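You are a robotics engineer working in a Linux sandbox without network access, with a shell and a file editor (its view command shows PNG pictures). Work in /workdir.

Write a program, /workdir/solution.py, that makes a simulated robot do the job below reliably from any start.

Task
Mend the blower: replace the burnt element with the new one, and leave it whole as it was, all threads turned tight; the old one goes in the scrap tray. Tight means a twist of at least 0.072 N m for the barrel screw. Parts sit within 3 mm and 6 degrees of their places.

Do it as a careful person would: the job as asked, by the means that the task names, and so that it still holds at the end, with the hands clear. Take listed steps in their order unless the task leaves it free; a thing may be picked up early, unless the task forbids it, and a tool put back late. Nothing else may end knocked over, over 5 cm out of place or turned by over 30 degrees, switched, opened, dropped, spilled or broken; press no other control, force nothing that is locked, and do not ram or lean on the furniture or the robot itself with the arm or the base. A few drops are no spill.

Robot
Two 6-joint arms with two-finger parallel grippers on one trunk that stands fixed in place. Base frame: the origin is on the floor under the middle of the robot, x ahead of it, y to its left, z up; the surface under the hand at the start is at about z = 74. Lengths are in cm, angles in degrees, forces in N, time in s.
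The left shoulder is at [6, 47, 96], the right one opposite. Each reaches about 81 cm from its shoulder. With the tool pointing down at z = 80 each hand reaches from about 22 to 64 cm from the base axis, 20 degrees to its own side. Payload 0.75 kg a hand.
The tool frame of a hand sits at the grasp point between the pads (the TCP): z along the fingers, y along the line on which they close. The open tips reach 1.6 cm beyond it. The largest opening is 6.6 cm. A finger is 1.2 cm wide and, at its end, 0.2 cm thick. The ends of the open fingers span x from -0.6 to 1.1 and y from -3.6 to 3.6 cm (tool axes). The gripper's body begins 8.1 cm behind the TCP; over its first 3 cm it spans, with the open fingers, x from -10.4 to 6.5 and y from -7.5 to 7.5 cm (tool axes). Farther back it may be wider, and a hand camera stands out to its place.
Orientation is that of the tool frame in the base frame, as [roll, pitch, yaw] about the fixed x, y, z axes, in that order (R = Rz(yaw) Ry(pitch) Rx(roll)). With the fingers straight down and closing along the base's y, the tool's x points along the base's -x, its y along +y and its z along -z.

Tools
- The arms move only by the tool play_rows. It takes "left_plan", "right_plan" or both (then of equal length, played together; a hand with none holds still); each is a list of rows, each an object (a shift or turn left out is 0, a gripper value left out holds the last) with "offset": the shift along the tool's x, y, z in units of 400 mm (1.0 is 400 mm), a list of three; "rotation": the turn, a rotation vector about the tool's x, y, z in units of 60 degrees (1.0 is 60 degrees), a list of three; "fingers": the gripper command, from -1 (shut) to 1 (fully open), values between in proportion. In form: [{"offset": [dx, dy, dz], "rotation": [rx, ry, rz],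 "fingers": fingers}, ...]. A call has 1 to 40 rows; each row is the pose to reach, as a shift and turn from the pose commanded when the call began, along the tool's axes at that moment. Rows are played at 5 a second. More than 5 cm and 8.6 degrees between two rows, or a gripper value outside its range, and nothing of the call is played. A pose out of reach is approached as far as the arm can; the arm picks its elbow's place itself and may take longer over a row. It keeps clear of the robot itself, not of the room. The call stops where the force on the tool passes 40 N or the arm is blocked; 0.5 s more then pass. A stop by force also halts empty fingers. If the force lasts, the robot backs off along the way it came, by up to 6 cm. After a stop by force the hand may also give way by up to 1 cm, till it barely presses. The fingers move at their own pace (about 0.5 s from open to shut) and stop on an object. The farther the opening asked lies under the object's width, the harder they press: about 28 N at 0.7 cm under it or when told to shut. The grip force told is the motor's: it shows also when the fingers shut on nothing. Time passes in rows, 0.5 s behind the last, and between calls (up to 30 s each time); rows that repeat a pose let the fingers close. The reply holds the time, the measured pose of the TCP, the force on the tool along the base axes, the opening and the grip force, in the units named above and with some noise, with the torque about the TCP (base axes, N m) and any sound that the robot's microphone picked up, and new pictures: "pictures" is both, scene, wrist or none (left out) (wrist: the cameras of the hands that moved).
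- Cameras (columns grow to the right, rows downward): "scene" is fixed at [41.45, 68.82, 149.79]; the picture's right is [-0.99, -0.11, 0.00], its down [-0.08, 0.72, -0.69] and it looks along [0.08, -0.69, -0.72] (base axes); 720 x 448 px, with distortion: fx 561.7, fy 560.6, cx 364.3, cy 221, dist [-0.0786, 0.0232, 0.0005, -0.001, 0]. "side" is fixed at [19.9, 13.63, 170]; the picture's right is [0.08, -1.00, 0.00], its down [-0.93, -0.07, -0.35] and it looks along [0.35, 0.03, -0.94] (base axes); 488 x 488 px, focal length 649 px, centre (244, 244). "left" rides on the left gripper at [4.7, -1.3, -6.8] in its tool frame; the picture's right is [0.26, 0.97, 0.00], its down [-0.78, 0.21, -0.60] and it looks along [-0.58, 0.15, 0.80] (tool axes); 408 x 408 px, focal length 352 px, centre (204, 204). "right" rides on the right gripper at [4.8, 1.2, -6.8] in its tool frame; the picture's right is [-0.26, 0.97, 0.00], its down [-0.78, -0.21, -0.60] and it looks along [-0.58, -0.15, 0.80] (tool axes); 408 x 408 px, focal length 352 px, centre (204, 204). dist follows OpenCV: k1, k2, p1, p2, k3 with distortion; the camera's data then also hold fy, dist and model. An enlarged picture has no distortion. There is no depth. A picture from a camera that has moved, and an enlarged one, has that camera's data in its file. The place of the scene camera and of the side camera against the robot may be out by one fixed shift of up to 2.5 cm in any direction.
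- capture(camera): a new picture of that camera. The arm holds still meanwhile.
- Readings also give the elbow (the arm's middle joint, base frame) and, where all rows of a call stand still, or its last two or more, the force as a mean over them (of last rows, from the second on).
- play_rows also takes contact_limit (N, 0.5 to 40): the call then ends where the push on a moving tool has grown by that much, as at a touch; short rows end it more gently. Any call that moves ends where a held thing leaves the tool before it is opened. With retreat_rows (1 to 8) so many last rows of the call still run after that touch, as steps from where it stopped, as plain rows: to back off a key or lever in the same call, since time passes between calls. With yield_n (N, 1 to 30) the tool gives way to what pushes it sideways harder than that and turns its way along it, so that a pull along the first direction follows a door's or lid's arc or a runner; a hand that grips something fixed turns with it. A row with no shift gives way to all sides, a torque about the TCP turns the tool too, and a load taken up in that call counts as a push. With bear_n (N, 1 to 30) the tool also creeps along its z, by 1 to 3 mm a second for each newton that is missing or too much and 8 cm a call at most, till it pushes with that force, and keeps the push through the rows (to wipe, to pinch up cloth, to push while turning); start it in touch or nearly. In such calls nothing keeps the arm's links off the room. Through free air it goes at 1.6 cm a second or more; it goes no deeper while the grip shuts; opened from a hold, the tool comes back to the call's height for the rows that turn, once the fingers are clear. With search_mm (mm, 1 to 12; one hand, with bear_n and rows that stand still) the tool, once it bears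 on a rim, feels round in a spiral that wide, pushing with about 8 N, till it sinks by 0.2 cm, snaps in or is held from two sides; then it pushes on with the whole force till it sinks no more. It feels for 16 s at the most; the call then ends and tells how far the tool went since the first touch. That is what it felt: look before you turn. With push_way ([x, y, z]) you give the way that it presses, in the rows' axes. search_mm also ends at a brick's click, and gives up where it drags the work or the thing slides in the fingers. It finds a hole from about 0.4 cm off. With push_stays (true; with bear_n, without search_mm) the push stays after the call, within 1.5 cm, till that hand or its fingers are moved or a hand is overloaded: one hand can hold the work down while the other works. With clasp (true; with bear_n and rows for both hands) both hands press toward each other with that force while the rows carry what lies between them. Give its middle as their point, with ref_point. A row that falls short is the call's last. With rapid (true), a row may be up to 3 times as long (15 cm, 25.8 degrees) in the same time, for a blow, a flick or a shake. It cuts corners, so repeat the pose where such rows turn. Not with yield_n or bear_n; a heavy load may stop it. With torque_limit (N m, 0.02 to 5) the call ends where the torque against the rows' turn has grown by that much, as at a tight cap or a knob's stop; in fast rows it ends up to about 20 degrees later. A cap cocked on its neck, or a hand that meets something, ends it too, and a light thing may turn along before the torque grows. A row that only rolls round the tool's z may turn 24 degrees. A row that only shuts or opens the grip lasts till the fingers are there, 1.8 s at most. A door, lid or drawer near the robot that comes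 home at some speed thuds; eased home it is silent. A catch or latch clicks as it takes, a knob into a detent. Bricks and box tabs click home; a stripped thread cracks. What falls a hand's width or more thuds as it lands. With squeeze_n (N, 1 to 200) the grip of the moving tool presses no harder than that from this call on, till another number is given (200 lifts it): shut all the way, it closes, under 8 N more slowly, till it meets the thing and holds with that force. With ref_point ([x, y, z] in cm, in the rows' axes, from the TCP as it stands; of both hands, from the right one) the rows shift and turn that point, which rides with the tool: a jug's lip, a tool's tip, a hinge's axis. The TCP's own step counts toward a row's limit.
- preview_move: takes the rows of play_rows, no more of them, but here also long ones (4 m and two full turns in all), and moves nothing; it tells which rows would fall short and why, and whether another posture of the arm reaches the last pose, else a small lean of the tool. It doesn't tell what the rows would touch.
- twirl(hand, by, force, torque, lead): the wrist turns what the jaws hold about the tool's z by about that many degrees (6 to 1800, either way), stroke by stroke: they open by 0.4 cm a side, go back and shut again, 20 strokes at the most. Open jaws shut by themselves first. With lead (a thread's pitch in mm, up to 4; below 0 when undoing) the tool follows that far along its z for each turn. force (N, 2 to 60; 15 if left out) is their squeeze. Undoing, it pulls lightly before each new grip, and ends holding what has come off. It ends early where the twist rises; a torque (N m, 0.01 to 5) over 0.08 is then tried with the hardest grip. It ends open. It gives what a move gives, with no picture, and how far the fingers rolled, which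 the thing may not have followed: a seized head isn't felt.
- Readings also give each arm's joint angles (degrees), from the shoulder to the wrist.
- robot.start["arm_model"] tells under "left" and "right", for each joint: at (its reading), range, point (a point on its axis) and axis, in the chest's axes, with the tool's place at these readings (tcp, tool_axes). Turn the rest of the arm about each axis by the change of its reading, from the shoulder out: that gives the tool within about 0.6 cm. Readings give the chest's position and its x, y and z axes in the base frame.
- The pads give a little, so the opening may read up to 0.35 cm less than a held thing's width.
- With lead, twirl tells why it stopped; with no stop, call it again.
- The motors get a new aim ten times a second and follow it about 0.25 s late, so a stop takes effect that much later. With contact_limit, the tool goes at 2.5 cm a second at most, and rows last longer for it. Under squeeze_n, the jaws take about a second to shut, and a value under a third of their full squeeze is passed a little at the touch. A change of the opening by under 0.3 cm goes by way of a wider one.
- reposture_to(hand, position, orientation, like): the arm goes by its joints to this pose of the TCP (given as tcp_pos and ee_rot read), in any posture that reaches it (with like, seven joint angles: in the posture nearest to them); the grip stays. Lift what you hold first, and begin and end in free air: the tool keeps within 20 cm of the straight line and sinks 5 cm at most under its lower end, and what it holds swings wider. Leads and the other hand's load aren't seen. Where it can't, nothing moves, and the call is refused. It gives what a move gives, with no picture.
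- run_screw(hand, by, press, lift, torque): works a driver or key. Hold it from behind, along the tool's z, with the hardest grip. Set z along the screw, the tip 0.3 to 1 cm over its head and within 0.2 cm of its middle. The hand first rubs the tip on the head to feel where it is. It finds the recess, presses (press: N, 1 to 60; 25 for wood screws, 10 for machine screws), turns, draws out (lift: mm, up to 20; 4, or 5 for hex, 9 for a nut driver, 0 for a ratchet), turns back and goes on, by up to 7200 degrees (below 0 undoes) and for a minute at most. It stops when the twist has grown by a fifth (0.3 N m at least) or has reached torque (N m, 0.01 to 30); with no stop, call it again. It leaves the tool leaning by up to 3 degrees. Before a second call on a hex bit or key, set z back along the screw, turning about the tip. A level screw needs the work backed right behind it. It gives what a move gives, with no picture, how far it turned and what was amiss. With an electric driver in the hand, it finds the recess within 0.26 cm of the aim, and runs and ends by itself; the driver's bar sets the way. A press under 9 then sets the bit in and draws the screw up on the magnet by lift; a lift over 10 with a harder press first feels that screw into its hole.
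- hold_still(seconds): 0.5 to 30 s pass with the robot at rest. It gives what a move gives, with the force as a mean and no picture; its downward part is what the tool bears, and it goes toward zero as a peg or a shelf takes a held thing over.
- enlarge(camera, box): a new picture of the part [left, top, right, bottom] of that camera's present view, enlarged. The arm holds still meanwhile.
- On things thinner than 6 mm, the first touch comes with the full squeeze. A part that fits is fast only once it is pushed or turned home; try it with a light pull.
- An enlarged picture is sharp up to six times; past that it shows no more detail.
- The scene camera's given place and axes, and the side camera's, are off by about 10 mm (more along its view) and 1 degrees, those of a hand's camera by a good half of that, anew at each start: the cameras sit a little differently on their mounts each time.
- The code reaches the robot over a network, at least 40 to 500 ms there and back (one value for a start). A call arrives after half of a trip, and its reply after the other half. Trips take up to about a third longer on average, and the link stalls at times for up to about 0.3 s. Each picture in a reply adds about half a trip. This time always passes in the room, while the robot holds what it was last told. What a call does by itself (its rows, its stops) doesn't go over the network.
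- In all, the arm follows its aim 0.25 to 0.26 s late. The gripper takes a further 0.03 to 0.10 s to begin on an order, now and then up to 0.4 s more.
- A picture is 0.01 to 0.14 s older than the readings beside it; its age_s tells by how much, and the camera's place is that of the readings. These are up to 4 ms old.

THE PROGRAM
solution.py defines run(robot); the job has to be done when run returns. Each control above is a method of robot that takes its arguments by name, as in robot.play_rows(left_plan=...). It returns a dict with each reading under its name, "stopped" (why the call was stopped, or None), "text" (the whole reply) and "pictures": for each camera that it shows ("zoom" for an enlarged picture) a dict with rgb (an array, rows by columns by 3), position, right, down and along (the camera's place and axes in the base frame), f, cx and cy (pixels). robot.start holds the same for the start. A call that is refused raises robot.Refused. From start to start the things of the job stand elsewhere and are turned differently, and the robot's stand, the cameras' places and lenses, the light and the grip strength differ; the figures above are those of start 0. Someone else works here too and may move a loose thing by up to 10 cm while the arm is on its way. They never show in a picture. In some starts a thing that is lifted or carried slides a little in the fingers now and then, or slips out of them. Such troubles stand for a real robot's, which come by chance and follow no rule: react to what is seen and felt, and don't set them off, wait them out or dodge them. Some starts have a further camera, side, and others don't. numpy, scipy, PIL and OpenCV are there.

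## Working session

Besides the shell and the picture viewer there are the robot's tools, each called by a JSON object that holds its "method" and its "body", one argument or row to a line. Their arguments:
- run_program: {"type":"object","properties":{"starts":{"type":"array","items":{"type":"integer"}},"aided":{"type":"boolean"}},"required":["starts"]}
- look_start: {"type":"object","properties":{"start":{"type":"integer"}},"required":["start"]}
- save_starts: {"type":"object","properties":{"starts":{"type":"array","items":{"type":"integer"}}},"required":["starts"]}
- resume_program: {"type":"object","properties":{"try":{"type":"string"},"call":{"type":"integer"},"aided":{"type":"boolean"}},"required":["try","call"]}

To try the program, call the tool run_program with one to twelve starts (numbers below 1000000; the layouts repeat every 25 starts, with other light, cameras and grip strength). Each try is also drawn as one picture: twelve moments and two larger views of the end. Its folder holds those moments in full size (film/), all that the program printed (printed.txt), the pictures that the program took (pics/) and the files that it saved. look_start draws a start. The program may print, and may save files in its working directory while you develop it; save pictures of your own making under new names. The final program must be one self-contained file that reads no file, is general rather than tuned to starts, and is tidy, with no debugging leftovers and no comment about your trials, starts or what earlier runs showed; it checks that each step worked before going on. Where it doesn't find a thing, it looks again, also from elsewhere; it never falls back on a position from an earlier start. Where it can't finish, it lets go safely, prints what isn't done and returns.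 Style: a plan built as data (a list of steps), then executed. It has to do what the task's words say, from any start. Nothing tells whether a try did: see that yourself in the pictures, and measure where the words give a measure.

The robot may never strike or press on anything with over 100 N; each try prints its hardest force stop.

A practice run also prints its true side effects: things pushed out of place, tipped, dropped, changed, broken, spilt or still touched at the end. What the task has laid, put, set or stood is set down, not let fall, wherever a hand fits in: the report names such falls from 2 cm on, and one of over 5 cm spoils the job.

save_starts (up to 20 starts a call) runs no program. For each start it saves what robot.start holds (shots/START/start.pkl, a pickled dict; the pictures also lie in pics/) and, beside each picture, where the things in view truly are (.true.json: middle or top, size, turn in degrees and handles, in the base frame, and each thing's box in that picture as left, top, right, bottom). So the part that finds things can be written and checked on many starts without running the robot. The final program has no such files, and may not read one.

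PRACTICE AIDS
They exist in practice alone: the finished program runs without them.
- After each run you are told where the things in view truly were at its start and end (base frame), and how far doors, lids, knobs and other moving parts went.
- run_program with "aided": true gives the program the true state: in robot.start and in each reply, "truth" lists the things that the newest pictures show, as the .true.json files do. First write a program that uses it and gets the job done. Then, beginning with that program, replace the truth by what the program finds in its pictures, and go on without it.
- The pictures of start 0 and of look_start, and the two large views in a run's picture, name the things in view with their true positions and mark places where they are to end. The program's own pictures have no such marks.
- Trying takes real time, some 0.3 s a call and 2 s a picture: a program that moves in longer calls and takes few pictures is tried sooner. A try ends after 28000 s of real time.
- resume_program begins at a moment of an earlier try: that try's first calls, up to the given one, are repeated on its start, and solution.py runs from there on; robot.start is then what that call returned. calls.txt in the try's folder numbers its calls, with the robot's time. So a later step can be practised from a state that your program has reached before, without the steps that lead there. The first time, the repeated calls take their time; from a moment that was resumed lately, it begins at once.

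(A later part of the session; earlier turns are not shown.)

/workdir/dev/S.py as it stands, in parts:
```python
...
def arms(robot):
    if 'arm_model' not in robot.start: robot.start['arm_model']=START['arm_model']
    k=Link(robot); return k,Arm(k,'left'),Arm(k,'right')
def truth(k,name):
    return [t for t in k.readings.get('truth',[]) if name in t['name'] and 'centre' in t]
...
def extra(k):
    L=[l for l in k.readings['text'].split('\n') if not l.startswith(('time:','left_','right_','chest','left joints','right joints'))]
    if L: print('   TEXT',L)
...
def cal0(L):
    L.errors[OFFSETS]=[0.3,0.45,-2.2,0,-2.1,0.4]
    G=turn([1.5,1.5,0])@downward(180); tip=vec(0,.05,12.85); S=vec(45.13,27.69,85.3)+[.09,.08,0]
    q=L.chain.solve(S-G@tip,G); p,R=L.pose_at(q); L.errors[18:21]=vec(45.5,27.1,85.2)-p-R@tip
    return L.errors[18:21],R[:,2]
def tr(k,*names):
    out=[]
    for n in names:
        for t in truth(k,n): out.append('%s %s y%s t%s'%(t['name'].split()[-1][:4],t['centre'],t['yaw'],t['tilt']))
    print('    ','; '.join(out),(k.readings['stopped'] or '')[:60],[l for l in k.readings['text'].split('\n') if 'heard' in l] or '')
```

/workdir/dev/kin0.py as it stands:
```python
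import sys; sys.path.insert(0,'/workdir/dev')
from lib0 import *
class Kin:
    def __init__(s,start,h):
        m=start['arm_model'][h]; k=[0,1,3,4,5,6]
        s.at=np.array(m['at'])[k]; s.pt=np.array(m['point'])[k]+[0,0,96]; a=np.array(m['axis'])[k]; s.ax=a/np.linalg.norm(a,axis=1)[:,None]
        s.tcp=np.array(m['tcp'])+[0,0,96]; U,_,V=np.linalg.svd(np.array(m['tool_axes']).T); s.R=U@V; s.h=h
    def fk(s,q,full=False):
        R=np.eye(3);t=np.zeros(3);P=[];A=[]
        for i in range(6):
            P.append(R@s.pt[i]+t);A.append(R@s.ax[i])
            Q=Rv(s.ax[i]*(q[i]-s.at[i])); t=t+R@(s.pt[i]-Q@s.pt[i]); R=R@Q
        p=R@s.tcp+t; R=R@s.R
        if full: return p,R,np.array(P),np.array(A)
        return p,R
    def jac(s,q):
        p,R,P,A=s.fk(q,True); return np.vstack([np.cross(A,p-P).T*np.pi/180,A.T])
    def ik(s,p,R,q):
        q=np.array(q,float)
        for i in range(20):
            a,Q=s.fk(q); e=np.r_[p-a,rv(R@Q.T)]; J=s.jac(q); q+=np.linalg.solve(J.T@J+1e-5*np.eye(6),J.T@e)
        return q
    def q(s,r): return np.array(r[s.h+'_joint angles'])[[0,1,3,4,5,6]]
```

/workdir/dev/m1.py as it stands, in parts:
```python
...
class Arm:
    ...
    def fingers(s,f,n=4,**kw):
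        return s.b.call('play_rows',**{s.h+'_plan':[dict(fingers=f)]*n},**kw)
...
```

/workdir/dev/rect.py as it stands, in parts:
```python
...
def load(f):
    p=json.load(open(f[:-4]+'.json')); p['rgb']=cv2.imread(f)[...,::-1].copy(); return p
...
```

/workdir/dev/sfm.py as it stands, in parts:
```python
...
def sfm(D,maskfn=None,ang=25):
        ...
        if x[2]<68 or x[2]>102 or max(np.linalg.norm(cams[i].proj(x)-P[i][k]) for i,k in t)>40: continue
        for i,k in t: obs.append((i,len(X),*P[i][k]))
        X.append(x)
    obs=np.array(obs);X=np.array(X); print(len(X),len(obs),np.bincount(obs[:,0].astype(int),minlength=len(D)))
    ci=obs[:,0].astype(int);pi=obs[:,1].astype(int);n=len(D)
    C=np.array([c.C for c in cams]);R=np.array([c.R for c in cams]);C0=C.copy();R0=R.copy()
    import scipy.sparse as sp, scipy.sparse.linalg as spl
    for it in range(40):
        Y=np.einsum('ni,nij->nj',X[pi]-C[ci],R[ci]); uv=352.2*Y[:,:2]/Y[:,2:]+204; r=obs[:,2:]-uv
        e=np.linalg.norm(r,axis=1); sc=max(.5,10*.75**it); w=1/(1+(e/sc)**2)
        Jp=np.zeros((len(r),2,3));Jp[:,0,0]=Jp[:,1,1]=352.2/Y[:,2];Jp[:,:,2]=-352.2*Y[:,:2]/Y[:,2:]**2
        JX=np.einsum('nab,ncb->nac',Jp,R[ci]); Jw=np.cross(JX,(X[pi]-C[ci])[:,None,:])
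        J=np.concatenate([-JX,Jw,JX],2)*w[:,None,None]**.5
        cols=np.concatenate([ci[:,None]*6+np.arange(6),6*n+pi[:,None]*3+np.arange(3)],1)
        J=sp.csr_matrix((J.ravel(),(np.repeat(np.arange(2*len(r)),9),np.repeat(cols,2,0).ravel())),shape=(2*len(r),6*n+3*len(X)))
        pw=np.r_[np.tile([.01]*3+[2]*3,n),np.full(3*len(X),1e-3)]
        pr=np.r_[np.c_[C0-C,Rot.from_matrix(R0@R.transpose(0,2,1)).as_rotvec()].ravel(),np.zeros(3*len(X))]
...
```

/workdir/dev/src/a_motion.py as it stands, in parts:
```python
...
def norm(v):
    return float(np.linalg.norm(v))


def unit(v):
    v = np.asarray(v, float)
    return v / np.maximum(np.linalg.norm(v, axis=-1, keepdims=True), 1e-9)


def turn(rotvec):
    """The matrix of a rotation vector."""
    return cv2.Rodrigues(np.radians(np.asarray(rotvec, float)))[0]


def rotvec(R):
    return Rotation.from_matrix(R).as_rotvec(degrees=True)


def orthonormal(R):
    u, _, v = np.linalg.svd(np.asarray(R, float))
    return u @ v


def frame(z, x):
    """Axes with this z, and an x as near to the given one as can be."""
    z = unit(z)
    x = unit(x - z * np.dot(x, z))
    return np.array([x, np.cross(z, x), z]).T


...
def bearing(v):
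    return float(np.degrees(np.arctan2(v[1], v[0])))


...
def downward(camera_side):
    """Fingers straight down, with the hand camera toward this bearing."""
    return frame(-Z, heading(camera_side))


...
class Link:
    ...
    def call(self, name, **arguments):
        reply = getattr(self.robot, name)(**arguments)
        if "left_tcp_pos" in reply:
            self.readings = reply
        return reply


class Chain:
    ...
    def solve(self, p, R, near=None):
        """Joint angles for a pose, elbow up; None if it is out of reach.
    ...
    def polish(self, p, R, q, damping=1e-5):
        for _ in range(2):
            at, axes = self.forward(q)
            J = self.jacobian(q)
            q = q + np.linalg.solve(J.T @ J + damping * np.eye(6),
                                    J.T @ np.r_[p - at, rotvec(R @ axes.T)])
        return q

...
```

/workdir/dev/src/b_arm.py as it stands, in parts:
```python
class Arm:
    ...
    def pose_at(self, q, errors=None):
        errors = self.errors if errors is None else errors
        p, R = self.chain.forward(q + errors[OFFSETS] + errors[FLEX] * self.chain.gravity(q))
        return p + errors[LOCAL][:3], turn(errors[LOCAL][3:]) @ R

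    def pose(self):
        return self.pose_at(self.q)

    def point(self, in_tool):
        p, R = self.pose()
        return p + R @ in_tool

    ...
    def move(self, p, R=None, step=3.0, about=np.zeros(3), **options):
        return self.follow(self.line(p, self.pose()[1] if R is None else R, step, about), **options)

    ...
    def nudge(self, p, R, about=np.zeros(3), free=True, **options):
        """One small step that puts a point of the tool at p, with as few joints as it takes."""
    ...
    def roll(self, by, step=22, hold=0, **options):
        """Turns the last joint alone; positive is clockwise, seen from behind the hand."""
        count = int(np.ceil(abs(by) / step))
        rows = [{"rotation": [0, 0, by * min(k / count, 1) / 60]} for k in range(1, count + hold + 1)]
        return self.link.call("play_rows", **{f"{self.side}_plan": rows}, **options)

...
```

{"method": "resume_program", "body": {
  "try": "runs/047_start0",
  "call": 455,
  "aided": true
}}

```text
start 0: the program crashed; ended at 671 s after 91 calls; force stops 0; side effects: bl burnt is still touched; picture: runs/048_start0/film.png
truly, at the start (base frame, cm): steel barrel middle [45.5, 24.0, 88.1], turned -90.0 degrees; heat guard middle [45.5, 24.0, 87.3], turned -90.0 degrees; new element middle [54.9, 2.4, 76.1], turned -71.0 degrees; nozzle middle [45.5, 24.0, 93.5], turned -90.0 degrees; scrap tray top [51.0, -6.0, 75.3], turned -90.0 degrees; cross screwdriver middle [34.0, 0.0, 76.4], turned 90.0 degrees; hand blower middle [49.2, 24.0, 79.8], turned -90.0 degrees; blower kit board middle [44.0, 24.0, 74.9], turned -90.0 degrees; scrap tray middle [51.0, -6.0, 76.3], turned -90.0 degrees
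truly, at the end (base frame, cm): mica sleeve middle [51.9, 35.8, 77.8], turned -89.0 degrees; ceramic diffuser middle [51.9, 35.8, 80.9], turned -90.0 degrees; steel barrel middle [43.7, 41.7, 78.6], turned -90.0 degrees; new element middle [54.9, 2.4, 76.1], turned -71.0 degrees; barrel screw middle [43.4, 38.8, 75.6], turned -72.0 degrees; nozzle middle [52.9, 45.4, 77.1], turned -90.0 degrees; burnt element middle [46.1, 23.7, 89.7], turned 57.0 degrees; scrap tray top [51.0, -6.0, 75.3], turned -90.0 degrees; hand blower middle [49.3, 24.0, 79.8], turned -90.0 degrees; blower kit board middle [44.0, 24.0, 74.9], turned -90.0 degrees; cross screwdriver middle [33.8, 0.0, 76.4], turned 89.0 degrees; scrap tray middle [51.0, -6.0, 76.3], turned -90.0 degrees; blower leaflet middle [80.6, 15.7, 87.3], turned -108.0 degrees
(0, 0, 0) [-0.02 -0.03  1.16] 1.06  0.59  0.42  0.01 pop -0.01  14.9     elem [45.5, 24.0, 86.6] y-90.0 t0  
   TEXT ['heard: pop']
(0.1, 0, 0) [ 0.07 -0.03  1.26] 1.02  0.80  0.11  0.08  -0.02 pop 12.3     elem [45.5, 24.0, 86.6] y-90.0 t0  ['heard: snap']
   TEXT ['heard: pop']
(-0.12, 0, 0) [-0.15  0.04  1.27] 1.17  0.80  0.21  -0.00 pop -0.01  10.1     elem [45.5, 24.0, 86.6] y-90.0 t1  
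   TEXT ['heard: pop']
(0, 0.1, 0) [-0.    0.14  1.2 ] 0.98  0.87  0.86  0.78  -0.04  23.3     elem [45.6, 24.1, 87.4] y-90.0 t2  
(0, -0.12, 0) [-0.   -0.16  1.29] 0.66  0.38  0.36  -0.04  -0.15  8.0     elem [45.3, 23.9, 87.4] y-89.0 t2  
(0.22, 0, 0) [ 0.21 -0.    1.28] 0.92  0.61  0.17  0.02  -0.14  9.4     elem [45.5, 24.0, 87.4] y-90.0 t2  
(0, 0.22, 0) [0.04 0.23 1.32] 0.96  0.66  0.30  -0.04  -0.15  11.8     elem [45.3, 24.3, 87.4] y-90.0 t1  
(0, 0, 7) [-0.03  0.    1.3 ] 0.90  0.42  0.37  -0.12  -0.15  11.0     elem [45.4, 24.0, 87.4] y-83.0 t2  
(0, 0, 14) [-0.04  0.02  1.22] 0.90  0.55  0.29  -0.12  -0.16  10.9     elem [45.4, 23.9, 87.4] y-76.0 t2  
Traceback (most recent call last):
  File "solution.py", line 11, in run
    L.go(P+d+[0,0,1.3],Q,tip,.05); print((dx,dy,a),L.point(tip)-P,end=' ')
    ~~~~^^^^^^^^^^^^^^^^^^^^^^^^^
  File "/workdir/dev/src/b_arm.py", line 177, in go
    self.move(p, R, step, about)
    ~~~~~~~~~^^^^^^^^^^^^^^^^^^^
  File "/workdir/dev/src/b_arm.py", line 136, in move
    return self.follow(self.line(p, self.pose()[1] if R is None else R, step, about), **options)
                       ~~~~~~~~~^^^^^^^^^^^^^^^^^^^^^^^^^^^^^^^^^^^^^^^^^^^^^^^^^^^^
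  File "/workdir/dev/src/b_arm.py", line 131, in line
    q = self.reach(p0 + (p - p0) * share - axes @ about, axes, q)
  File "/workdir/dev/src/b_arm.py", line 63, in reach
    raise Trouble(f"the {self.side} arm cannot reach {np.round(p, 1)}")
S.Trouble: the left arm cannot reach [45.5 23.8 90.1]
```

```bash
cd /workdir; cat > solution.py <<'EOF'
import sys,os; sys.path.insert(0,'/workdir/dev')
from S import *
def run(robot):
    k,L,R=arms(robot); cal0(L)
    G=downward(180); N=('barrel',); tip=vec(0,0,6)
    P=vec(45.24,24.0,90.45)+G@tip
    def sc(): return ' '.join('%s%d'%(np.round(np.array(t['centre'])-[45.5,24,84.9],1),t['tilt']) for t in truth(k,'barrel screw'))
    L.go(P+[-.08,0,7.3],G,tip,.05)
    for z in (6.8,6.4,6,5,4,3,2): L.nudge(P+[-.05,0,z],G,tip,pictures='wrist' if z in (6,2) else 'none'); print(L.point(tip)-P,end=' ')
    tr(k,'barrel','diffuser')
    for dx,dy,a in ((0,0,0),(0,0,1.5),(0,0,-2.5),(0,0,4),(.12,0,0),(0,.15,0)):
        Q=turn([0,0,a])@G; d=vec(dx,dy,0)
        L.go(P+d+[0,0,1.3],Q,tip,.05); L.roll(-(a-bearing(L.pose()[1][:,1])+90)); print((dx,dy,a),L.point(tip)-P,'yaw %.1f'%(bearing(L.pose()[1][:,1])-90))
        for z in (.9,.55,.25,-.1):
            L.nudge(P+d+[0,0,z],Q,tip,free=z>.1,pictures='wrist'); print('   %.2f'%(L.point(tip)-P)[2],sc(),end=' ') if z<.8 else 0
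        b=truth(k,'steel barrel')[0]; print(b['centre'],b['yaw'],b['tilt']); extra(k)
        L.move(L.point(tip)+[0,0,1.6],Q,about=tip,step=.5,pictures='wrist'); print('   up',sc()); extra(k)
EOF
```

```text
(no output)
```

{"method": "resume_program", "body": {
  "try": "runs/045_start0",
  "call": 395,
  "aided": true
}}

```text
start 0: the program ran to its end; ended at 605 s after 84 calls; force stops 0; side effects: bl barrel is still touched; picture: runs/049_start0/film.png
truly, at the start (base frame, cm): steel barrel middle [45.5, 24.0, 88.1], turned -90.0 degrees; heat guard middle [45.5, 24.0, 87.3], turned -90.0 degrees; new element middle [54.9, 2.4, 76.1], turned -71.0 degrees; nozzle middle [45.5, 24.0, 93.5], turned -90.0 degrees; scrap tray top [51.0, -6.0, 75.3], turned -90.0 degrees; cross screwdriver middle [34.0, 0.0, 76.4], turned 90.0 degrees; hand blower middle [49.2, 24.0, 79.8], turned -90.0 degrees; blower kit board middle [44.0, 24.0, 74.9], turned -90.0 degrees; scrap tray middle [51.0, -6.0, 76.3], turned -90.0 degrees
truly, at the end (base frame, cm): mica sleeve middle [45.5, 24.1, 87.3], turned -90.0 degrees; ceramic diffuser middle [45.5, 24.1, 90.5], turned -91.0 degrees; steel barrel middle [45.5, 24.1, 89.1], turned -89.0 degrees; new element middle [54.9, 2.4, 76.1], turned -71.0 degrees; barrel screw middle [45.6, 27.1, 85.4], turned -85.0 degrees; barrel screw middle [45.6, 20.9, 85.4], turned -71.0 degrees; nozzle middle [52.9, 45.4, 77.1], turned -90.0 degrees; scrap tray top [51.0, -6.0, 75.3], turned -90.0 degrees; hand blower middle [49.3, 24.0, 79.8], turned -90.0 degrees; blower kit board middle [44.0, 24.0, 74.9], turned -90.0 degrees; cross screwdriver middle [33.8, 0.1, 76.4], turned 89.0 degrees; scrap tray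 middle [51.0, -6.0, 76.3], turned -90.0 degrees; blower leaflet middle [80.6, 15.7, 87.3], turned -108.0 degrees
[-0.11 -0.05  6.67] [-0.08 -0.06  6.1 ] [-0.05  0.06  6.1 ] [-0.    0.02  5.35] [-0.04  0.04  4.01] [-0.02  0.05  3.  ] [0.01 0.02 2.04]      barr [45.6, 24.0, 90.1] y-90.0 t1; scre [45.5, 27.1, 86.4] y-79.0 t1; scre [45.6, 20.9, 86.3] y-72.0 t1; diff [45.5, 24.0, 90.4] y-89.0 t0  
(0, 0, 0) [-0.04  0.03  1.29] yaw -0.0
   0.52 [0.  3.1 0. ]0 [ 0.  -3.1  0. ]0    0.14 [0.  3.1 0. ]0 [ 0.  -3.1  0. ]0    0.10 [0.  3.1 0. ]0 [ 0.  -3.1  0. ]0 [45.6, 24.0, 88.2] -90.0 0
   up [0.1 3.  0.8]2 [ 0.1 -3.2  0.7]2
(0, 0, 1.5) [ 0.05 -0.03  1.26] yaw 1.4
   0.73 [0.  3.1 0. ]0 [ 0.  -3.1  0. ]0    0.47 [0.  3.1 0. ]0 [ 0.  -3.1  0. ]0    0.20 [0.  3.1 0. ]0 [ 0.  -3.1  0. ]0 [45.5, 24.1, 88.1] -89.0 0
   up [0.1 3.1 0.3]2 [ 0.1 -3.1  0.2]1
(0, 0, -2.5) [-0.   -0.01  1.42] yaw -2.6
   0.90 [0.1 3.1 0.3]15 [ 0.  -3.1  0.3]8    0.58 [-0.1  3.1  0.2]26 [ 0.2 -3.1  0.2]30    -0.09 [-0.1  3.1  0.2]31 [ 0.2 -3.1  0.2]30 [45.5, 24.1, 88.1] -91.0 0
   up [0.  3.1 0.9]0 [ 0.1 -3.1  0.9]0
(0, 0, 4) [-0.01 -0.03  1.28] yaw 4.3
   0.60 [-0.4  3.   0.3]0 [ 0.4 -3.1  0.3]0    0.26 [-0.4  3.   0.3]0 [ 0.4 -3.1  0.3]0    0.17 [-0.4  3.   0.3]0 [ 0.1 -3.1  0.3]24 [45.5, 24.0, 88.5] -85.0 1
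   up [-0.4  3.1  1.5]2 [ 0.1 -3.1  1.4]2
(0.12, 0, 0) [ 0.12 -0.02  1.24] yaw 0.2
   0.58 [-0.1  3.2  0.3]1 [ 0.  -3.1  0.2]1    0.28 [0.  3.2 0.3]13 [ 0.  -3.1  0. ]0    -0.12 [0.2 3.2 0.2]24 [ 0.  -3.1  0. ]0 [45.5, 24.1, 88.2] -89.0 1
   up [0.2 3.1 1.3]2 [ 0.1 -3.1  1.2]2
(0, 0.15, 0) [0.01 0.11 1.3 ] yaw -0.2
   0.59 [0.  3.1 0.1]1 [ 0.1 -3.1  0.1]1    0.24 [0.  3.1 0. ]0 [ 0.  -3.1  0. ]0    -0.02 [0.  3.1 0. ]0 [ 0.  -3.1  0. ]0 [45.5, 24.1, 88.2] -89.0 0
   up [0.1 3.1 0.3]0 [ 0.1 -3.1  0.4]0
```

```bash
cd /workdir; cat > /tmp/t.py <<'EOF'
import json,glob,numpy as np,pickle
for s in range(25):
    T={}
    for f in glob.glob(f'shots/{s}/pics/*.true.json'):
        for t in json.load(open(f))['things']:
            if 'centre' in t: T[t['name']]=t
    b=np.array((T.get('heat guard') or T['nozzle'])['centre'][:2]); st=pickle.load(open(f'shots/{s}/start.pkl','rb'))
    o=lambda n:(np.round(np.array(T[n]['centre'][:2])-b,1).tolist(),T[n]['yaw']) if n in T else None
    print(s,b,'el',o('new element'),T['new element']['foot_top_z'] if 'new element' in T else '','tray',o('scrap tray'),'drv',o('cross screwdriver'),'L',np.round(st['left_tcp_pos']),'R',np.round(st['right_tcp_pos']))
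EOF
python3 /tmp/t.py
```

```text
0 [45.5 24. ] el ([9.4, -21.6], -71.0) [74.5, 77.6] tray ([5.5, -30.0], -90.0) drv ([-11.5, -24.0], 90.0) L [ 40.  31. 109.] R [ 29.  -4. 106.]
1 [50.5 19. ] el ([-5.1, -9.6], 97.0) [74.9, 77.2] tray ([5.5, -30.0], -90.0) drv ([-11.5, -24.0], 90.0) L [ 40.  35. 109.] R [ 28.  -7. 106.]
2 [50.5 19. ] el ([7.8, -10.4], -179.0) [74.9, 77.2] tray ([7.9, -23.3], 7.0) drv ([-11.5, -24.0], 90.0) L [ 29.  20. 112.] R [ 29.  -4. 107.]
3 [45.5 19. ] el ([-0.9, 10.0], 48.0) [74.9, 77.2] tray ([6.0, -25.7], 111.0) drv ([-11.5, -24.0], 90.0) L [ 28.  22. 113.] R [ 35.  -5. 101.]
4 [40.5 14. ] el ([2.5, -15.7], 32.0) [74.5, 77.6] tray ([4.2, -25.0], 3.0) drv ([-11.5, -24.0], 90.0) L [ 29.  20. 112.] R [ 34.  -7. 101.]
5 [40.5  9. ] el ([7.3, -12.8], 85.0) [74.9, 77.2] tray ([6.3, -26.0], 41.0) drv ([-11.5, -24.0], 90.0) L [ 30.  19. 112.] R [ 27. -11. 109.]
6 [40.5 19. ] el ([-1.3, -21.9], 19.0) [74.4, 77.6] tray ([5.5, -30.0], -90.0) drv ([-11.5, -24.0], 90.0) L [ 42.  30. 104.] R [ 35.  -4. 101.]
7 [40.5 14. ] el ([11.0, -16.2], -171.0) [74.9, 77.2] tray ([5.5, -30.0], -90.0) drv ([-11.5, -24.0], 90.0) L [ 31.  17. 107.] R [ 28.  -5. 106.]
8 [45.5  9. ] el ([11.1, -22.9], 81.0) [74.9, 77.2] tray ([1.2, -24.0], 169.0) drv ([-11.5, -24.0], 90.0) L [ 37.  20. 105.] R [ 32. -16. 108.]
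9 [45.5  9. ] el ([3.5, 12.1], 28.0) [74.9, 77.2] tray ([5.5, -30.0], -90.0) drv ([-11.5, -24.0], 90.0) L [ 34.  24. 108.] R [ 33. -12. 101.]
10 [40.5 14. ] el ([12.2, -10.1], 155.0) [74.9, 77.2] tray ([5.5, -30.0], -90.0) drv ([-11.5, -24.0], 90.0) L [ 35.  22. 101.] R [ 35.  -6. 101.]
11 [40.5 14. ] el ([1.7, -15.2], 12.0) [74.9, 77.2] tray ([5.5, -30.0], -90.0) drv ([-11.5, -24.0], 90.0) L [ 36.  21. 101.] R [ 33. -11. 101.]
12 [40.5 19. ] el ([-6.6, -17.6], -83.0) [74.4, 77.6] tray ([5.5, -30.0], -90.0) drv ([-11.5, -24.0], 90.0) L [ 32.  27. 112.] R [ 29.  -1. 106.]
13 [50.5 14. ] el ([-4.3, -11.0], 36.0) [74.7, 77.4] tray ([4.1, -24.4], -95.0) drv ([-11.5, -24.0], 90.0) L [ 33.  25. 104.] R [ 34. -10. 103.]
14 [40.5 14. ] el ([10.2, -14.6], 13.0) [74.9, 77.2] tray ([4.5, -25.6], -84.0) drv ([-11.5, -24.0], 90.0) L [ 31.  17. 112.] R [ 34.  -7. 101.]
15 [40.5  9. ] el ([14.0, -9.8], 158.0) [74.9, 77.2] tray ([5.3, -23.5], 180.0) drv ([-11.5, -24.0], 90.0) L [ 30.  74. 108.] R [ 28.  -8. 107.]
16 [40.5  9. ] el ([11.2, -13.8], 123.0) [74.9, 77.2] tray ([2.5, -24.6], -169.0) drv ([-11.5, -24.0], 90.0) L [ 32.  14. 101.] R [ 27. -10. 107.]
17 [45.5  9. ] el ([8.8, -11.8], 64.0) [74.9, 77.2] tray ([5.5, -30.0], -90.0) drv ([-11.5, -24.0], 90.0) L [ 32.  14. 106.] R [ 27. -10. 108.]
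18 [45.5 14. ] el ([3.8, -11.3], 150.0) [74.9, 77.2] tray ([5.5, -30.0], -90.0) drv ([-11.5, -24.0], 90.0) L [ 40.  21. 101.] R [ 35.  -5. 101.]
19 [40.5 14. ] el ([2.0, -14.6], 177.0) [74.9, 77.2] tray ([6.1, -24.7], 25.0) drv ([-11.5, -24.0], 90.0) L [ 41.  33. 106.] R [ 34.  -7. 101.]
20 [40.5 14. ] el ([11.9, -12.3], 65.0) [74.9, 77.2] tray ([5.5, -30.0], -90.0) drv ([-11.5, -24.0], 90.0) L [ 33.  25. 110.] R [ 28.  -5. 107.]
21 [40.5 19. ] el ([-6.8, 10.0], 153.0) [74.9, 77.2] tray ([5.5, -30.0], -90.0) drv ([-11.5, -24.0], 90.0) L [ 36.  29. 104.] R [ 29.  -0. 104.]
22 [40.5 24. ] el ([8.3, -12.4], -151.0) [74.9, 77.2] tray ([5.5, -30.0], -90.0) drv ([-11.5, -24.0], 90.0) L [ 31.  28. 113.] R [ 35.  -1. 101.]
23 [40.5 14. ] el ([3.9, -18.0], 21.0) [74.9, 77.2] tray ([5.5, -30.0], -90.0) drv ([-11.5, -24.0], 90.0) L [ 28.  76. 109.] R [ 33. -11. 101.]
24 [40.5 14. ] el ([3.7, -13.9], -179.0) [74.9, 77.2] tray ([5.5, -30.0], -90.0) drv ([-11.5, -24.0], 90.0) L [ 28.  21. 113.] R [ 28.  -8. 106.]
```

```bash
cd /workdir; cat > dev/src/c_shapes.py <<'EOF'


# ---------------------------------------------------------------- shapes

# What sets a surface off from its surroundings: a mix of red, green and blue that is higher on it.
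ANY, PALE, DARK, WARM, COOL, GREEN, NOT_GREEN, NONE = range(8)
TONES = np.array([[0.58, 0.58, 0.58], [0.58, 0.58, 0.58], [-0.58, -0.58, -0.58], [1, 0, -1], [-1, 0, 1],
                  [-1, 1, 0], [1, -1, 0]], np.float32)


def circle(corners=48):
    angles = np.linspace(0, 2 * np.pi, corners, endpoint=False)
    return np.c_[np.cos(angles), np.sin(angles)]


def oblong(length, width, corner=0.01):
    """The outline of a rectangle with rounded corners."""
    angles = np.radians([[quarter + part for part in (0, 30, 60, 90)] for quarter in (0, 90, 180, 270)])
    centres = vec([1, 1], [-1, 1], [-1, -1], [1, -1]) * (vec(length, width) / 2 - corner)
    return (centres[:, None] + corner * np.dstack([np.cos(angles), np.sin(angles)])).reshape(-1, 2)


def skin(rings, tone, marks=(), solid=True):
    """The faces and edges of a surface through a stack of rings, listed from its foot to its top.

    The tone is that of its outline. Marks name the rings that also show where they are not on the
    outline, each with the tone of what follows it. A solid surface hides what lies behind it.
    """
    rings, marks = np.asarray(rings, float), dict(marks)
    count, corners = rings.shape[:2]
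    beside = np.roll(rings, -1, axis=1)
    quads = np.stack([rings[:-1], beside[:-1], beside[1:], rings[1:]], axis=2).reshape(-1, 4, 3)
    face = np.arange(len(quads)).reshape(count - 1, corners)
    below, above = np.vstack([face[:1], face]), np.vstack([face, face[-1:]])
    onward = np.gradient((rings + beside) / 2, axis=0)
    return {"quads": quads, "solid": np.full(len(quads), solid),
            "ends": np.vstack([np.stack([rings, beside], 2).reshape(-1, 2, 3), quads[:, [0, 3]]]),
            "faces": np.vstack([np.c_[below.ravel(), above.ravel()],
                                np.c_[np.roll(face, 1, axis=1).ravel(), face.ravel()]]),
            "onward": np.vstack([onward.reshape(-1, 3), np.zeros((len(quads), 3))]),
            "mark": np.r_[np.repeat([marks.get(k, NONE) for k in range(count)], corners),
                          np.full(len(quads), NONE)],
            "tone": np.full(count * corners + len(quads), tone)}


def loft(outline, profile, tone, at=(0, 0), solid=True):
    """A surface made of one outline at several sizes: the profile lists (scale, z) or (scale, z, mark)."""
    rings = [np.c_[outline * level[0] + at, np.full(len(outline), level[1])] for level in profile]
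    return skin(rings, tone, {k: level[2] for k, level in enumerate(profile) if len(level) > 2}, solid)


def lathe(profile, tone, at=(0, 0), solid=True):
    return loft(circle(48 if max(level[0] for level in profile) > 0.6 else 16), profile, tone, at, solid)


def spot(radius, at, z):
    """A dark hole in a level face."""
    return lathe([(radius, z, DARK), (0, z)], NONE, at, solid=False)


class Model:
    """The surfaces of one rigid thing."""

    def __init__(self, *skins):
        first = np.cumsum([0] + [len(part["quads"]) for part in skins])
        self.faces = np.vstack([part["faces"] + shift for part, shift in zip(skins, first)])
        self.quads, self.solid, self.ends, self.onward, self.mark, self.tone = (
            np.concatenate([part[key] for part in skins])
            for key in ("quads", "solid", "ends", "onward", "mark", "tone"))
        self.normals = unit(np.cross(self.quads[:, 2] - self.quads[:, 0], self.quads[:, 3] - self.quads[:, 1]))

    def facing(self, eye):
        return np.sum(self.normals * (eye - self.quads[:, 0]), axis=1) > 0

    def edges(self, eye):
        """The edges that show from this point: their ends, the way out across them and their tone."""
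        front = self.facing(eye)[self.faces]
        outline = front[:, 0] != front[:, 1]
        tone = np.where(outline, self.tone, np.where(front[:, 0], self.mark, NONE))
        outward = np.where(outline[:, None], self.normals[self.faces].sum(axis=1), -self.onward)
        shown = (tone != NONE) & (np.linalg.norm(self.ends[:, 1] - self.ends[:, 0], axis=1) > 1e-3)
        return self.ends[shown], outward[shown], tone[shown]


def hidden(points, quads, margin=0.12):
    """Which points, seen from the origin, lie behind one of these faces (which face the origin)."""
    if not len(quads) or not len(points):
        return np.zeros(len(points), bool)
    rays = unit(points).astype(np.float32)
    sides = np.cross(quads, np.roll(quads, -1, axis=1)).astype(np.float32)
    inside = np.ones((len(rays), len(quads)), bool)
    for k in range(4):
        inside &= rays @ sides[:, k].T <= 0
    ray, face = np.nonzero(inside)
    normals = np.cross(quads[face, 2] - quads[face, 0], quads[face, 3] - quads[face, 1])
    slope = np.minimum(np.sum(normals * rays[ray], axis=1), -1e-9)
    depth = np.sum(normals * quads[face, 0], axis=1) / slope
    behind = (depth > 0) & (depth < np.linalg.norm(points[ray], axis=1) - margin)
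    return np.bincount(ray[behind], minlength=len(points)) > 0
EOF
cat > dev/src/e_vision.py <<'EOF'


# ---------------------------------------------------------------- pictures

class View:
    """One picture, and the fitting of a model's edges to it. Poses are in the camera's frame."""

    def __init__(self, picture):
        self.rgb = picture["rgb"].astype(np.float32)
        self.f = picture["f"]
        self.centre = vec(picture["cx"], picture["cy"]) - 0.5
        self.size = vec(*self.rgb.shape[1::-1])
        self.random = np.random.default_rng(0)
        self.slope_maps = {}

    def project(self, points):
        return self.centre + self.f * points[..., :2] / np.maximum(points[..., 2:], 0.5)

    def ray(self, pixels):
        flat = (np.asarray(pixels, float) - self.centre) / self.f
        return unit(np.concatenate([flat, np.ones(flat.shape[:-1] + (1,))], axis=-1))

    def within(self, pixels, border=0):
        return np.all((pixels > border) & (pixels < self.size - 1 - border), axis=-1)

    def colours(self, pixels):
        flat = pixels.reshape(len(pixels), -1, 2).astype(np.float32)
        found = cv2.remap(self.rgb, flat, None, cv2.INTER_LINEAR, borderMode=cv2.BORDER_REPLICATE)
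        return found.reshape(pixels.shape[:-1] + (3,))

    def trace(self, model, p, R, screen, border=3, most=500):
        """Points along the model's visible edges: in its own frame, with their normals and tones."""
        eye = -R.T @ p
        ends, outward, tone = model.edges(eye)
        seen = ends @ R.T + p
        span = np.linalg.norm(seen[:, 1] - seen[:, 0], axis=1)
        pieces = np.ceil(span / 0.5).astype(int)
        edge = np.repeat(np.arange(len(ends)), pieces)
        rank = np.arange(len(edge)) - np.repeat(np.cumsum(pieces) - pieces, pieces)
        shares = (rank[:, None] + [0, 1]) / pieces[edge, None]
        parts = ends[edge, :1] + shares[..., None] * (ends[edge, 1:] - ends[edge, :1])
        seen = parts @ R.T + p
        pixels = self.project(seen)
        way = pixels[:, 1] - pixels[:, 0]
        length = np.linalg.norm(way, axis=1) * (seen[..., 2].min(axis=1) > 1.5)
        length *= self.within(pixels[:, 0], -20) | self.within(pixels[:, 1], -20)
        run = np.r_[0, np.cumsum(length)]
        stations = np.arange(1, run[-1], max(2.5, run[-1] / most))
        part = np.searchsorted(run, stations) - 1
        share = ((stations - run[part]) / length[part])[:, None]
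        local = parts[part, 0] * (1 - share) + parts[part, 1] * share
        points = local @ R.T + p
        normals = unit(way[part, ::-1] * [1, -1])
        out = self.project(points + 0.01 * unit(outward[edge[part]]) @ R.T) - self.project(points)
        normals *= np.where(np.sum(normals * out, axis=1) < 0, -1, 1)[:, None]
        own = model.quads[model.solid & model.facing(eye)] @ R.T + p
        keep = self.within(self.project(points), border) & ~hidden(points, own)
        aside = np.c_[normals, np.zeros(len(points))] * points[:, 2:] * 3.5 / self.f
        for side in (-1, 1):
            keep[keep] = ~hidden((points + side * aside)[keep], screen, 0.25)
        return local[keep], normals[keep], tone[edge[part]][keep]

    def shifts(self, points, pivot):
        """How the points' pixels move with a shift of the model and a turn about the pivot."""
        x, y, z = points.T
        lens = self.f / z[:, None, None] * np.stack([np.c_[z / z, 0 * z, -x / z], np.c_[0 * z, z / z, -y / z]], 1)
        return np.concatenate([lens, np.radians(np.cross((points - pivot)[:, None], lens))], axis=2)

    def slopes(self, blur):
        if blur not in self.slope_maps:
            soft = cv2.GaussianBlur(self.rgb, (0, 0), blur) @ TONES.T
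            self.slope_maps[blur] = np.stack(np.gradient(soft, axis=(1, 0)), axis=-1) * blur / 7
        return self.slope_maps[blur]

    def agreement(self, pixels, normals, tones, blur):
        """How well each of many placings of the same edge points lies on edges of the picture."""
        column, row = np.moveaxis(np.clip(pixels + 0.5, 0, self.size - 1).astype(int), -1, 0)
        slope = self.slopes(blur)[row, column, tones]
        across = -np.sum(slope * normals, axis=-1)
        along = np.abs(slope[..., 0] * normals[..., 1] - slope[..., 1] * normals[..., 0])
        strength = np.maximum(np.where(tones == ANY, 0.7 * np.abs(across), across) - 0.6 * along, 0)
        return np.mean(strength / (1 + strength) * self.within(pixels), axis=-1)

    def search(self, model, p, R, spread, screen):
        """The shift and turn, among those that the spread allows, at which the model agrees best."""
        local, normals, tones = self.trace(model, p, R, screen, border=-20, most=220)
        if len(local) < 15:
            return np.zeros(6)
        points = local @ R.T + p
        root = np.linalg.cholesky(spread)
        J = self.shifts(points, p) @ root
        _, reach, modes = np.linalg.svd(J.reshape(-1, 6) / np.sqrt(len(points)), full_matrices=False)
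        if reach[0] < 1:
            return np.zeros(6)
        J = (J @ modes.T).reshape(-1, 6).astype(np.float32)
        pixels = self.project(points).astype(np.float32)
        count = int(np.clip(60 * np.prod(np.maximum(reach / 2.5, 1)), 400, 6000))
        trials = 1.3 * self.random.standard_normal((count, 6))
        for blur in (3, 3, 2, 2, 1, 1) if reach[0] > 4 else (2, 1, 1):
            placed = pixels + (trials.astype(np.float32) @ J.T).reshape(len(trials), -1, 2)
            score = self.agreement(placed, normals, tones, blur) - 0.002 * np.sum(trials ** 2, axis=1)
            best = trials[np.argsort(-score)[:30]]
            steps = np.minimum(0.9 * blur / np.maximum(reach, 1e-6), 0.5)
            trials = np.vstack([best, np.repeat(best, 20, axis=0) + steps * self.random.standard_normal((600, 6))])
        return root @ modes.T @ best[0]

    def nearest_edges(self, pixels, normals, tones, reach):
        """How far along its normal each point's edge lies, and how strong it is."""
        steps = np.arange(-reach - 2, reach + 2.01, 0.5)
        line = pixels[:, None] + steps[:, None] * normals[:, None]
        along = normals[:, None, ::-1] * [1, -1]
        profile = sum(self.colours(line + k * along) for k in (-1, 0, 1)) / 3
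        kernel = vec(1, 2.6, 3, 1.9, 0, -1.9, -3, -2.6, -1) / 19.7
        fall = np.lib.stride_tricks.sliding_window_view(profile, 9, axis=1) @ kernel
        steps = steps[4:-4]
        strength = np.where((tones == ANY)[:, None], np.linalg.norm(fall, axis=2),
                            np.einsum("nkc,nc->nk", fall, TONES[tones]))
        before, peak, after = strength[:, :-2], strength[:, 1:-1], strength[:, 2:]
        merit = np.sqrt(np.clip(peak, 0, 40)) * np.exp(-(steps[1:-1] / reach) ** 2)
        merit *= (peak >= before) & (peak > after)
        best = np.arange(len(pixels)), merit.argmax(axis=1)
        bend = np.minimum(before[best] - 2 * peak[best] + after[best], -1e-6)
        return steps[1:-1][best[1]] + 0.25 * (before[best] - after[best]) / bend, peak[best] * (merit[best] > 0)

    def fit(self, model, p, R, spread, screen):
        """Fits a model that is expected at this pose, give or take the spread (a covariance).

        Returns its shift and turn, their covariance, the share of its edges found, and their number.
        """
        change, prior = self.search(model, p, R, spread, screen), np.linalg.inv(spread)
        for reach, retrace in ((5, True), (4, False), (3, True), (2.5, False), (2, False)):
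            at, axes = p + change[:3], turn(change[3:]) @ R
            if retrace:
                local, normals, tones = self.trace(model, at, axes, screen)
                if len(local) < 15:
                    return np.zeros(6), spread, 0.0, len(local)
            points = local @ axes.T + at
            noise = np.hypot(0.45, 0.012 * self.f / points[:, 2])
            miss, strength = self.nearest_edges(self.project(points), normals, tones, reach + np.median(noise))
            J = np.einsum("ni,nij->nj", normals, self.shifts(points, at))
            miss, start = np.where(strength > 0, miss, 99), change
            for _ in range(4):
                left = (miss - J @ (change - start)) / noise
                trust = np.clip((strength - 1.5) / 6, 0, 1) / (1 + (left / (0.6 * reach)) ** 2) ** 2
                weight = trust / noise ** 2 * min(0.35, 60 / len(points))
                information = prior + (J.T * weight) @ J
                change = np.linalg.solve(information, (J.T * weight) @ (miss + J @ start))
        found = (np.abs(left) < 2) & (strength > 3)
        return change, np.linalg.inv(information), float(found.mean()), len(points)
EOF
cat > dev/src/f_world.py <<'EOF'


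# ---------------------------------------------------------------- what is known

class Thing:
    """A rigid thing. Its pose is held in the frame of its parent: a thing, an arm, or the base."""

    def __init__(self, name, model, slot):
        self.name, self.model, self.slot = name, model, slot
        self.parent = self.p = self.R = None


class World:
    """One Kalman filter over the errors of both arms and the poses of all things."""

    ARM_SPREAD = np.r_[1, 2, 2.5, 2, 2.5, 2, 0, [0.008] * 4, 0, [0.4] * 3, [0.6] * 3, [0.08] * 3, [0.15] * 3]

    def __init__(self, link):
        self.link = link
        self.left, self.right = self.arms = Arm(link, "left"), Arm(link, "right")
        self.slots = {arm: slice(k * ARM_ERRORS, (k + 1) * ARM_ERRORS) for k, arm in enumerate(self.arms)}
        self.things = {name: Thing(name, model, slice(2 * ARM_ERRORS + 6 * k, 2 * ARM_ERRORS + 6 * k + 6))
                       for k, (name, model) in enumerate(MODELS.items())}
        self.spread = np.diag(np.r_[self.ARM_SPREAD, self.ARM_SPREAD, np.zeros(6 * len(MODELS))] ** 2)
        self.joints = {arm: arm.q for arm in self.arms}
        self.mounts = {}
        for arm in self.arms:
            p, R = arm.pose()
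            at, axes = self.camera_as_read(link.robot.start["pictures"][arm.side])
            self.mounts[arm] = R.T @ (at - p), R.T @ axes

    def __getitem__(self, name):
        return self.things[name]

    @staticmethod
    def camera_as_read(picture):
        return vec(*picture["position"]), orthonormal(np.c_[picture["right"], picture["down"], picture["along"]])

    def put(self, thing, parent, p, R, spread):
        """Starts afresh on a thing: its pose in its parent's frame, and how unsure that is."""
        thing.parent, thing.p, thing.R = parent, np.array(p, float), R
        self.spread[thing.slot, :] = self.spread[:, thing.slot] = 0
        self.loosen(thing, spread)

    def loosen(self, thing, spread):
        self.spread[thing.slot, thing.slot] += np.diag(np.square(spread))

    def hand_over(self, thing, parent, spread):
        """Leaves a thing where it is, but lets it move with another parent."""
        self.catch_up()
        (p, R), (at, axes) = self.pose(thing), self.pose(parent)
        self.put(thing, parent, axes.T @ (p - at), axes.T @ R, spread)

    def catch_up(self, arm=None, q=None):
        """Takes in the arms' readings. What was learnt of one posture fades as an arm leaves it."""
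        for each in self.arms:
            joints = q if each is arm else each.q
            kept = np.exp(-norm((joints - self.joints[each]) * [1, 1, 1, 0.5, 0.5, 0.03]) / 40)
            local = np.arange(self.slots[each].start, self.slots[each].stop)[LOCAL]
            each.errors[LOCAL] *= kept
            self.spread[local, :] *= kept
            self.spread[:, local] *= kept
            self.spread[local, local] += (1 - kept ** 2) * self.ARM_SPREAD[LOCAL] ** 2
            self.joints[each] = joints

    def pose(self, item, change=None):
        """The pose of a thing or a hand in the base frame, if the state were changed so."""
        change = np.zeros(len(self.spread)) if change is None else change
        if item is None:
            return np.zeros(3), np.eye(3)
        if isinstance(item, Arm):
            return item.pose_at(self.joints[item], item.errors + change[self.slots[item]])
        at, axes = self.pose(item.parent, change)
        own = change[item.slot]
        return at + axes @ (item.p + own[:3]), axes @ turn(own[3:]) @ item.R

    def camera(self, arm, change=None):
        change = np.zeros(len(self.spread)) if change is None else change
        p, R = self.pose(arm, change)
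        error = (arm.errors + change[self.slots[arm]])[MOUNT]
        return p + R @ (self.mounts[arm][0] + error[:3]), R @ turn(error[3:]) @ self.mounts[arm][1]

    def seen_from(self, arm, item, change=None):
        (p, R), (eye, axes) = self.pose(item, change), self.camera(arm, change)
        return axes.T @ (p - eye), axes.T @ R

    def sensitivity(self, arm, item, change):
        """How a thing's pose before a camera changes with the state."""
        p, R = self.seen_from(arm, item, change)
        owners, A = {arm}, np.zeros((6, len(change)))
        link = item
        while link is not None:
            owners.add(link)
            link = getattr(link, "parent", None)
        for owner in owners:
            slot = self.slots[owner] if isinstance(owner, Arm) else owner.slot
            for k in range(slot.start, slot.stop):
                probe = change.copy()
                probe[k] += 1e-3
                at, axes = self.seen_from(arm, item, probe)
                skew = axes @ R.T
                A[:, k] = np.r_[at - p, np.degrees([skew[2, 1], skew[0, 2], skew[1, 0]])] / 1e-3
        return p, R, A

    def screen(self, arm, view, but):
        """The faces of all else that may hide something from this camera."""
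        items = [(thing, thing.model) for thing in self.things.values() if thing.p is not None]
        items += [(hand, hand_model(hand.gap)) for hand in self.arms]
        faces = []
        for item, model in items:
            if item is not but:
                p, R = self.seen_from(arm, item)
                quads = model.quads[model.solid & model.facing(-R.T @ p)] @ R.T + p
                pixels = view.project(quads)
                faces.append(quads[np.all((pixels.max(axis=1) > -25) & (pixels.min(axis=1) < view.size + 25), axis=1)
                                   | (quads[..., 2].min(axis=1) < 0.5) & (quads[..., 2].max(axis=1) > 0.5)])
        return np.concatenate(faces)

    def accept(self, arm, picture):
        """Makes a hand camera's picture the present one."""
        at, axes = self.camera_as_read(picture)
        R = axes @ self.mounts[arm][1].T
        self.catch_up(arm, arm.chain.polish(at - R @ self.mounts[arm][0], R, arm.q, damping=1e-3))
        return View(picture)

    def snap(self, arm, around=None, width=None):
        """A new picture; with a point and a width in cm, an enlarged one of that part."""
        if around is None:
            return self.accept(arm, self.link.call("capture", camera=arm.side)["pictures"][arm.side])
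        self.catch_up()
        whole = View(self.link.robot.start["pictures"][arm.side])
        eye, axes = self.camera(arm)
        point = axes.T @ (around - eye)
        half = np.clip(whole.f * width / 2 / max(point[2], 1), 35, whole.size.min() / 2)
        middle = np.clip(whole.project(point), half, whole.size - half)
        box = np.r_[middle - half, middle + half].round().astype(int).tolist()
        return self.accept(arm, self.link.call("enlarge", camera=arm.side, box=box)["pictures"]["zoom"])

    def observe(self, arm, view, item, needed=0.4):
        """Fits a thing, or a hand's fingers, in a picture; learns from it if enough of it is found.

        Returns the share of its edges that were found, or None if it is not in view.
        """
        model = hand_model(item.gap) if isinstance(item, Arm) else item.model
        change = np.zeros(len(self.spread))
        p, R, A = self.sensitivity(arm, item, change)
        jitter = np.diag(vec(0.008, 0.008, 0.02, 0.03, 0.03, 0.03) ** 2)
        spread = A @ self.spread @ A.T + jitter
        step, narrowed, found, count = view.fit(model, p, R, spread, self.screen(arm, view, item))
        if count < 15:
            return None
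        if found < needed or step @ np.linalg.solve(spread, step) > 45:
            return min(found, 0.99 * needed)
        seen, seen_axes = p + step[:3], turn(step[3:]) @ R
        for attempt in range(2 if norm(step) > 1 else 1):
            if attempt:
                p, R, A = self.sensitivity(arm, item, change)
            spread = A @ self.spread @ A.T + jitter
            gain = np.linalg.solve(spread, A @ self.spread).T
            change = gain @ (np.r_[seen - p, rotvec(seen_axes @ R.T)] + A @ change)
            if not attempt:
                learnt = np.linalg.inv(narrowed) - np.linalg.inv(spread)
        self.spread -= gain @ (spread - np.linalg.inv(np.linalg.inv(spread) + learnt)) @ gain.T
        self.spread = (self.spread + self.spread.T) / 2
        for each in self.arms:
            each.errors += change[self.slots[each]]
        for thing in self.things.values():
            if thing.p is not None:
                thing.p, thing.R = thing.p + change[thing.slot][:3], turn(change[thing.slot][3:]) @ thing.R
        return found
EOF
cat dev/exp_fingers.py; python3 - <<'EOF'
import pickle,numpy as np
D=pickle.load(open('/workdir/runs/012_start0/fingers.pkl','rb')); print(type(D),len(D)); d=D[0]; print([type(x) for x in d]); print(d[0].keys() if hasattr(d[0],'keys') else d[0]); print(d[1].keys())
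V=pickle.load(open('/workdir/runs/006_start0/views.pkl','rb')); print(len(V),[type(x) for x in V[0]], V[0][1].keys())
EOF
```

```text
import sys,os; sys.path.insert(0,'/workdir/dev')
from kin0 import *
def run(robot):
    b=Bot(robot); D={'left':[],'right':[]}
    b.move('left',b.cmd['left'][0]*[1,1,0]+[0,0,110]); b.move('right',b.cmd['right'][0]*[1,1,0]+[0,0,110])
    b.move('left',[42,42,102],Rv([0,0,0])@down(0)); b.move('right',[45,-30,100],down(0))
    for h in D:
      for f in (1,.6,.2,-.2,-.6,-1):
        b.move(h,fingers=f,hold=3); r=b.call('capture',camera=h); D[h].append((slim(b.last),r['pictures'][h]))
      b.move(h,fingers=1,hold=3)
    pickle.dump(D,open('fingers.pkl','wb'))
<class 'dict'> 2Traceback (most recent call last):
  File "<stdin>", line 2, in <module>
KeyError: 0
```

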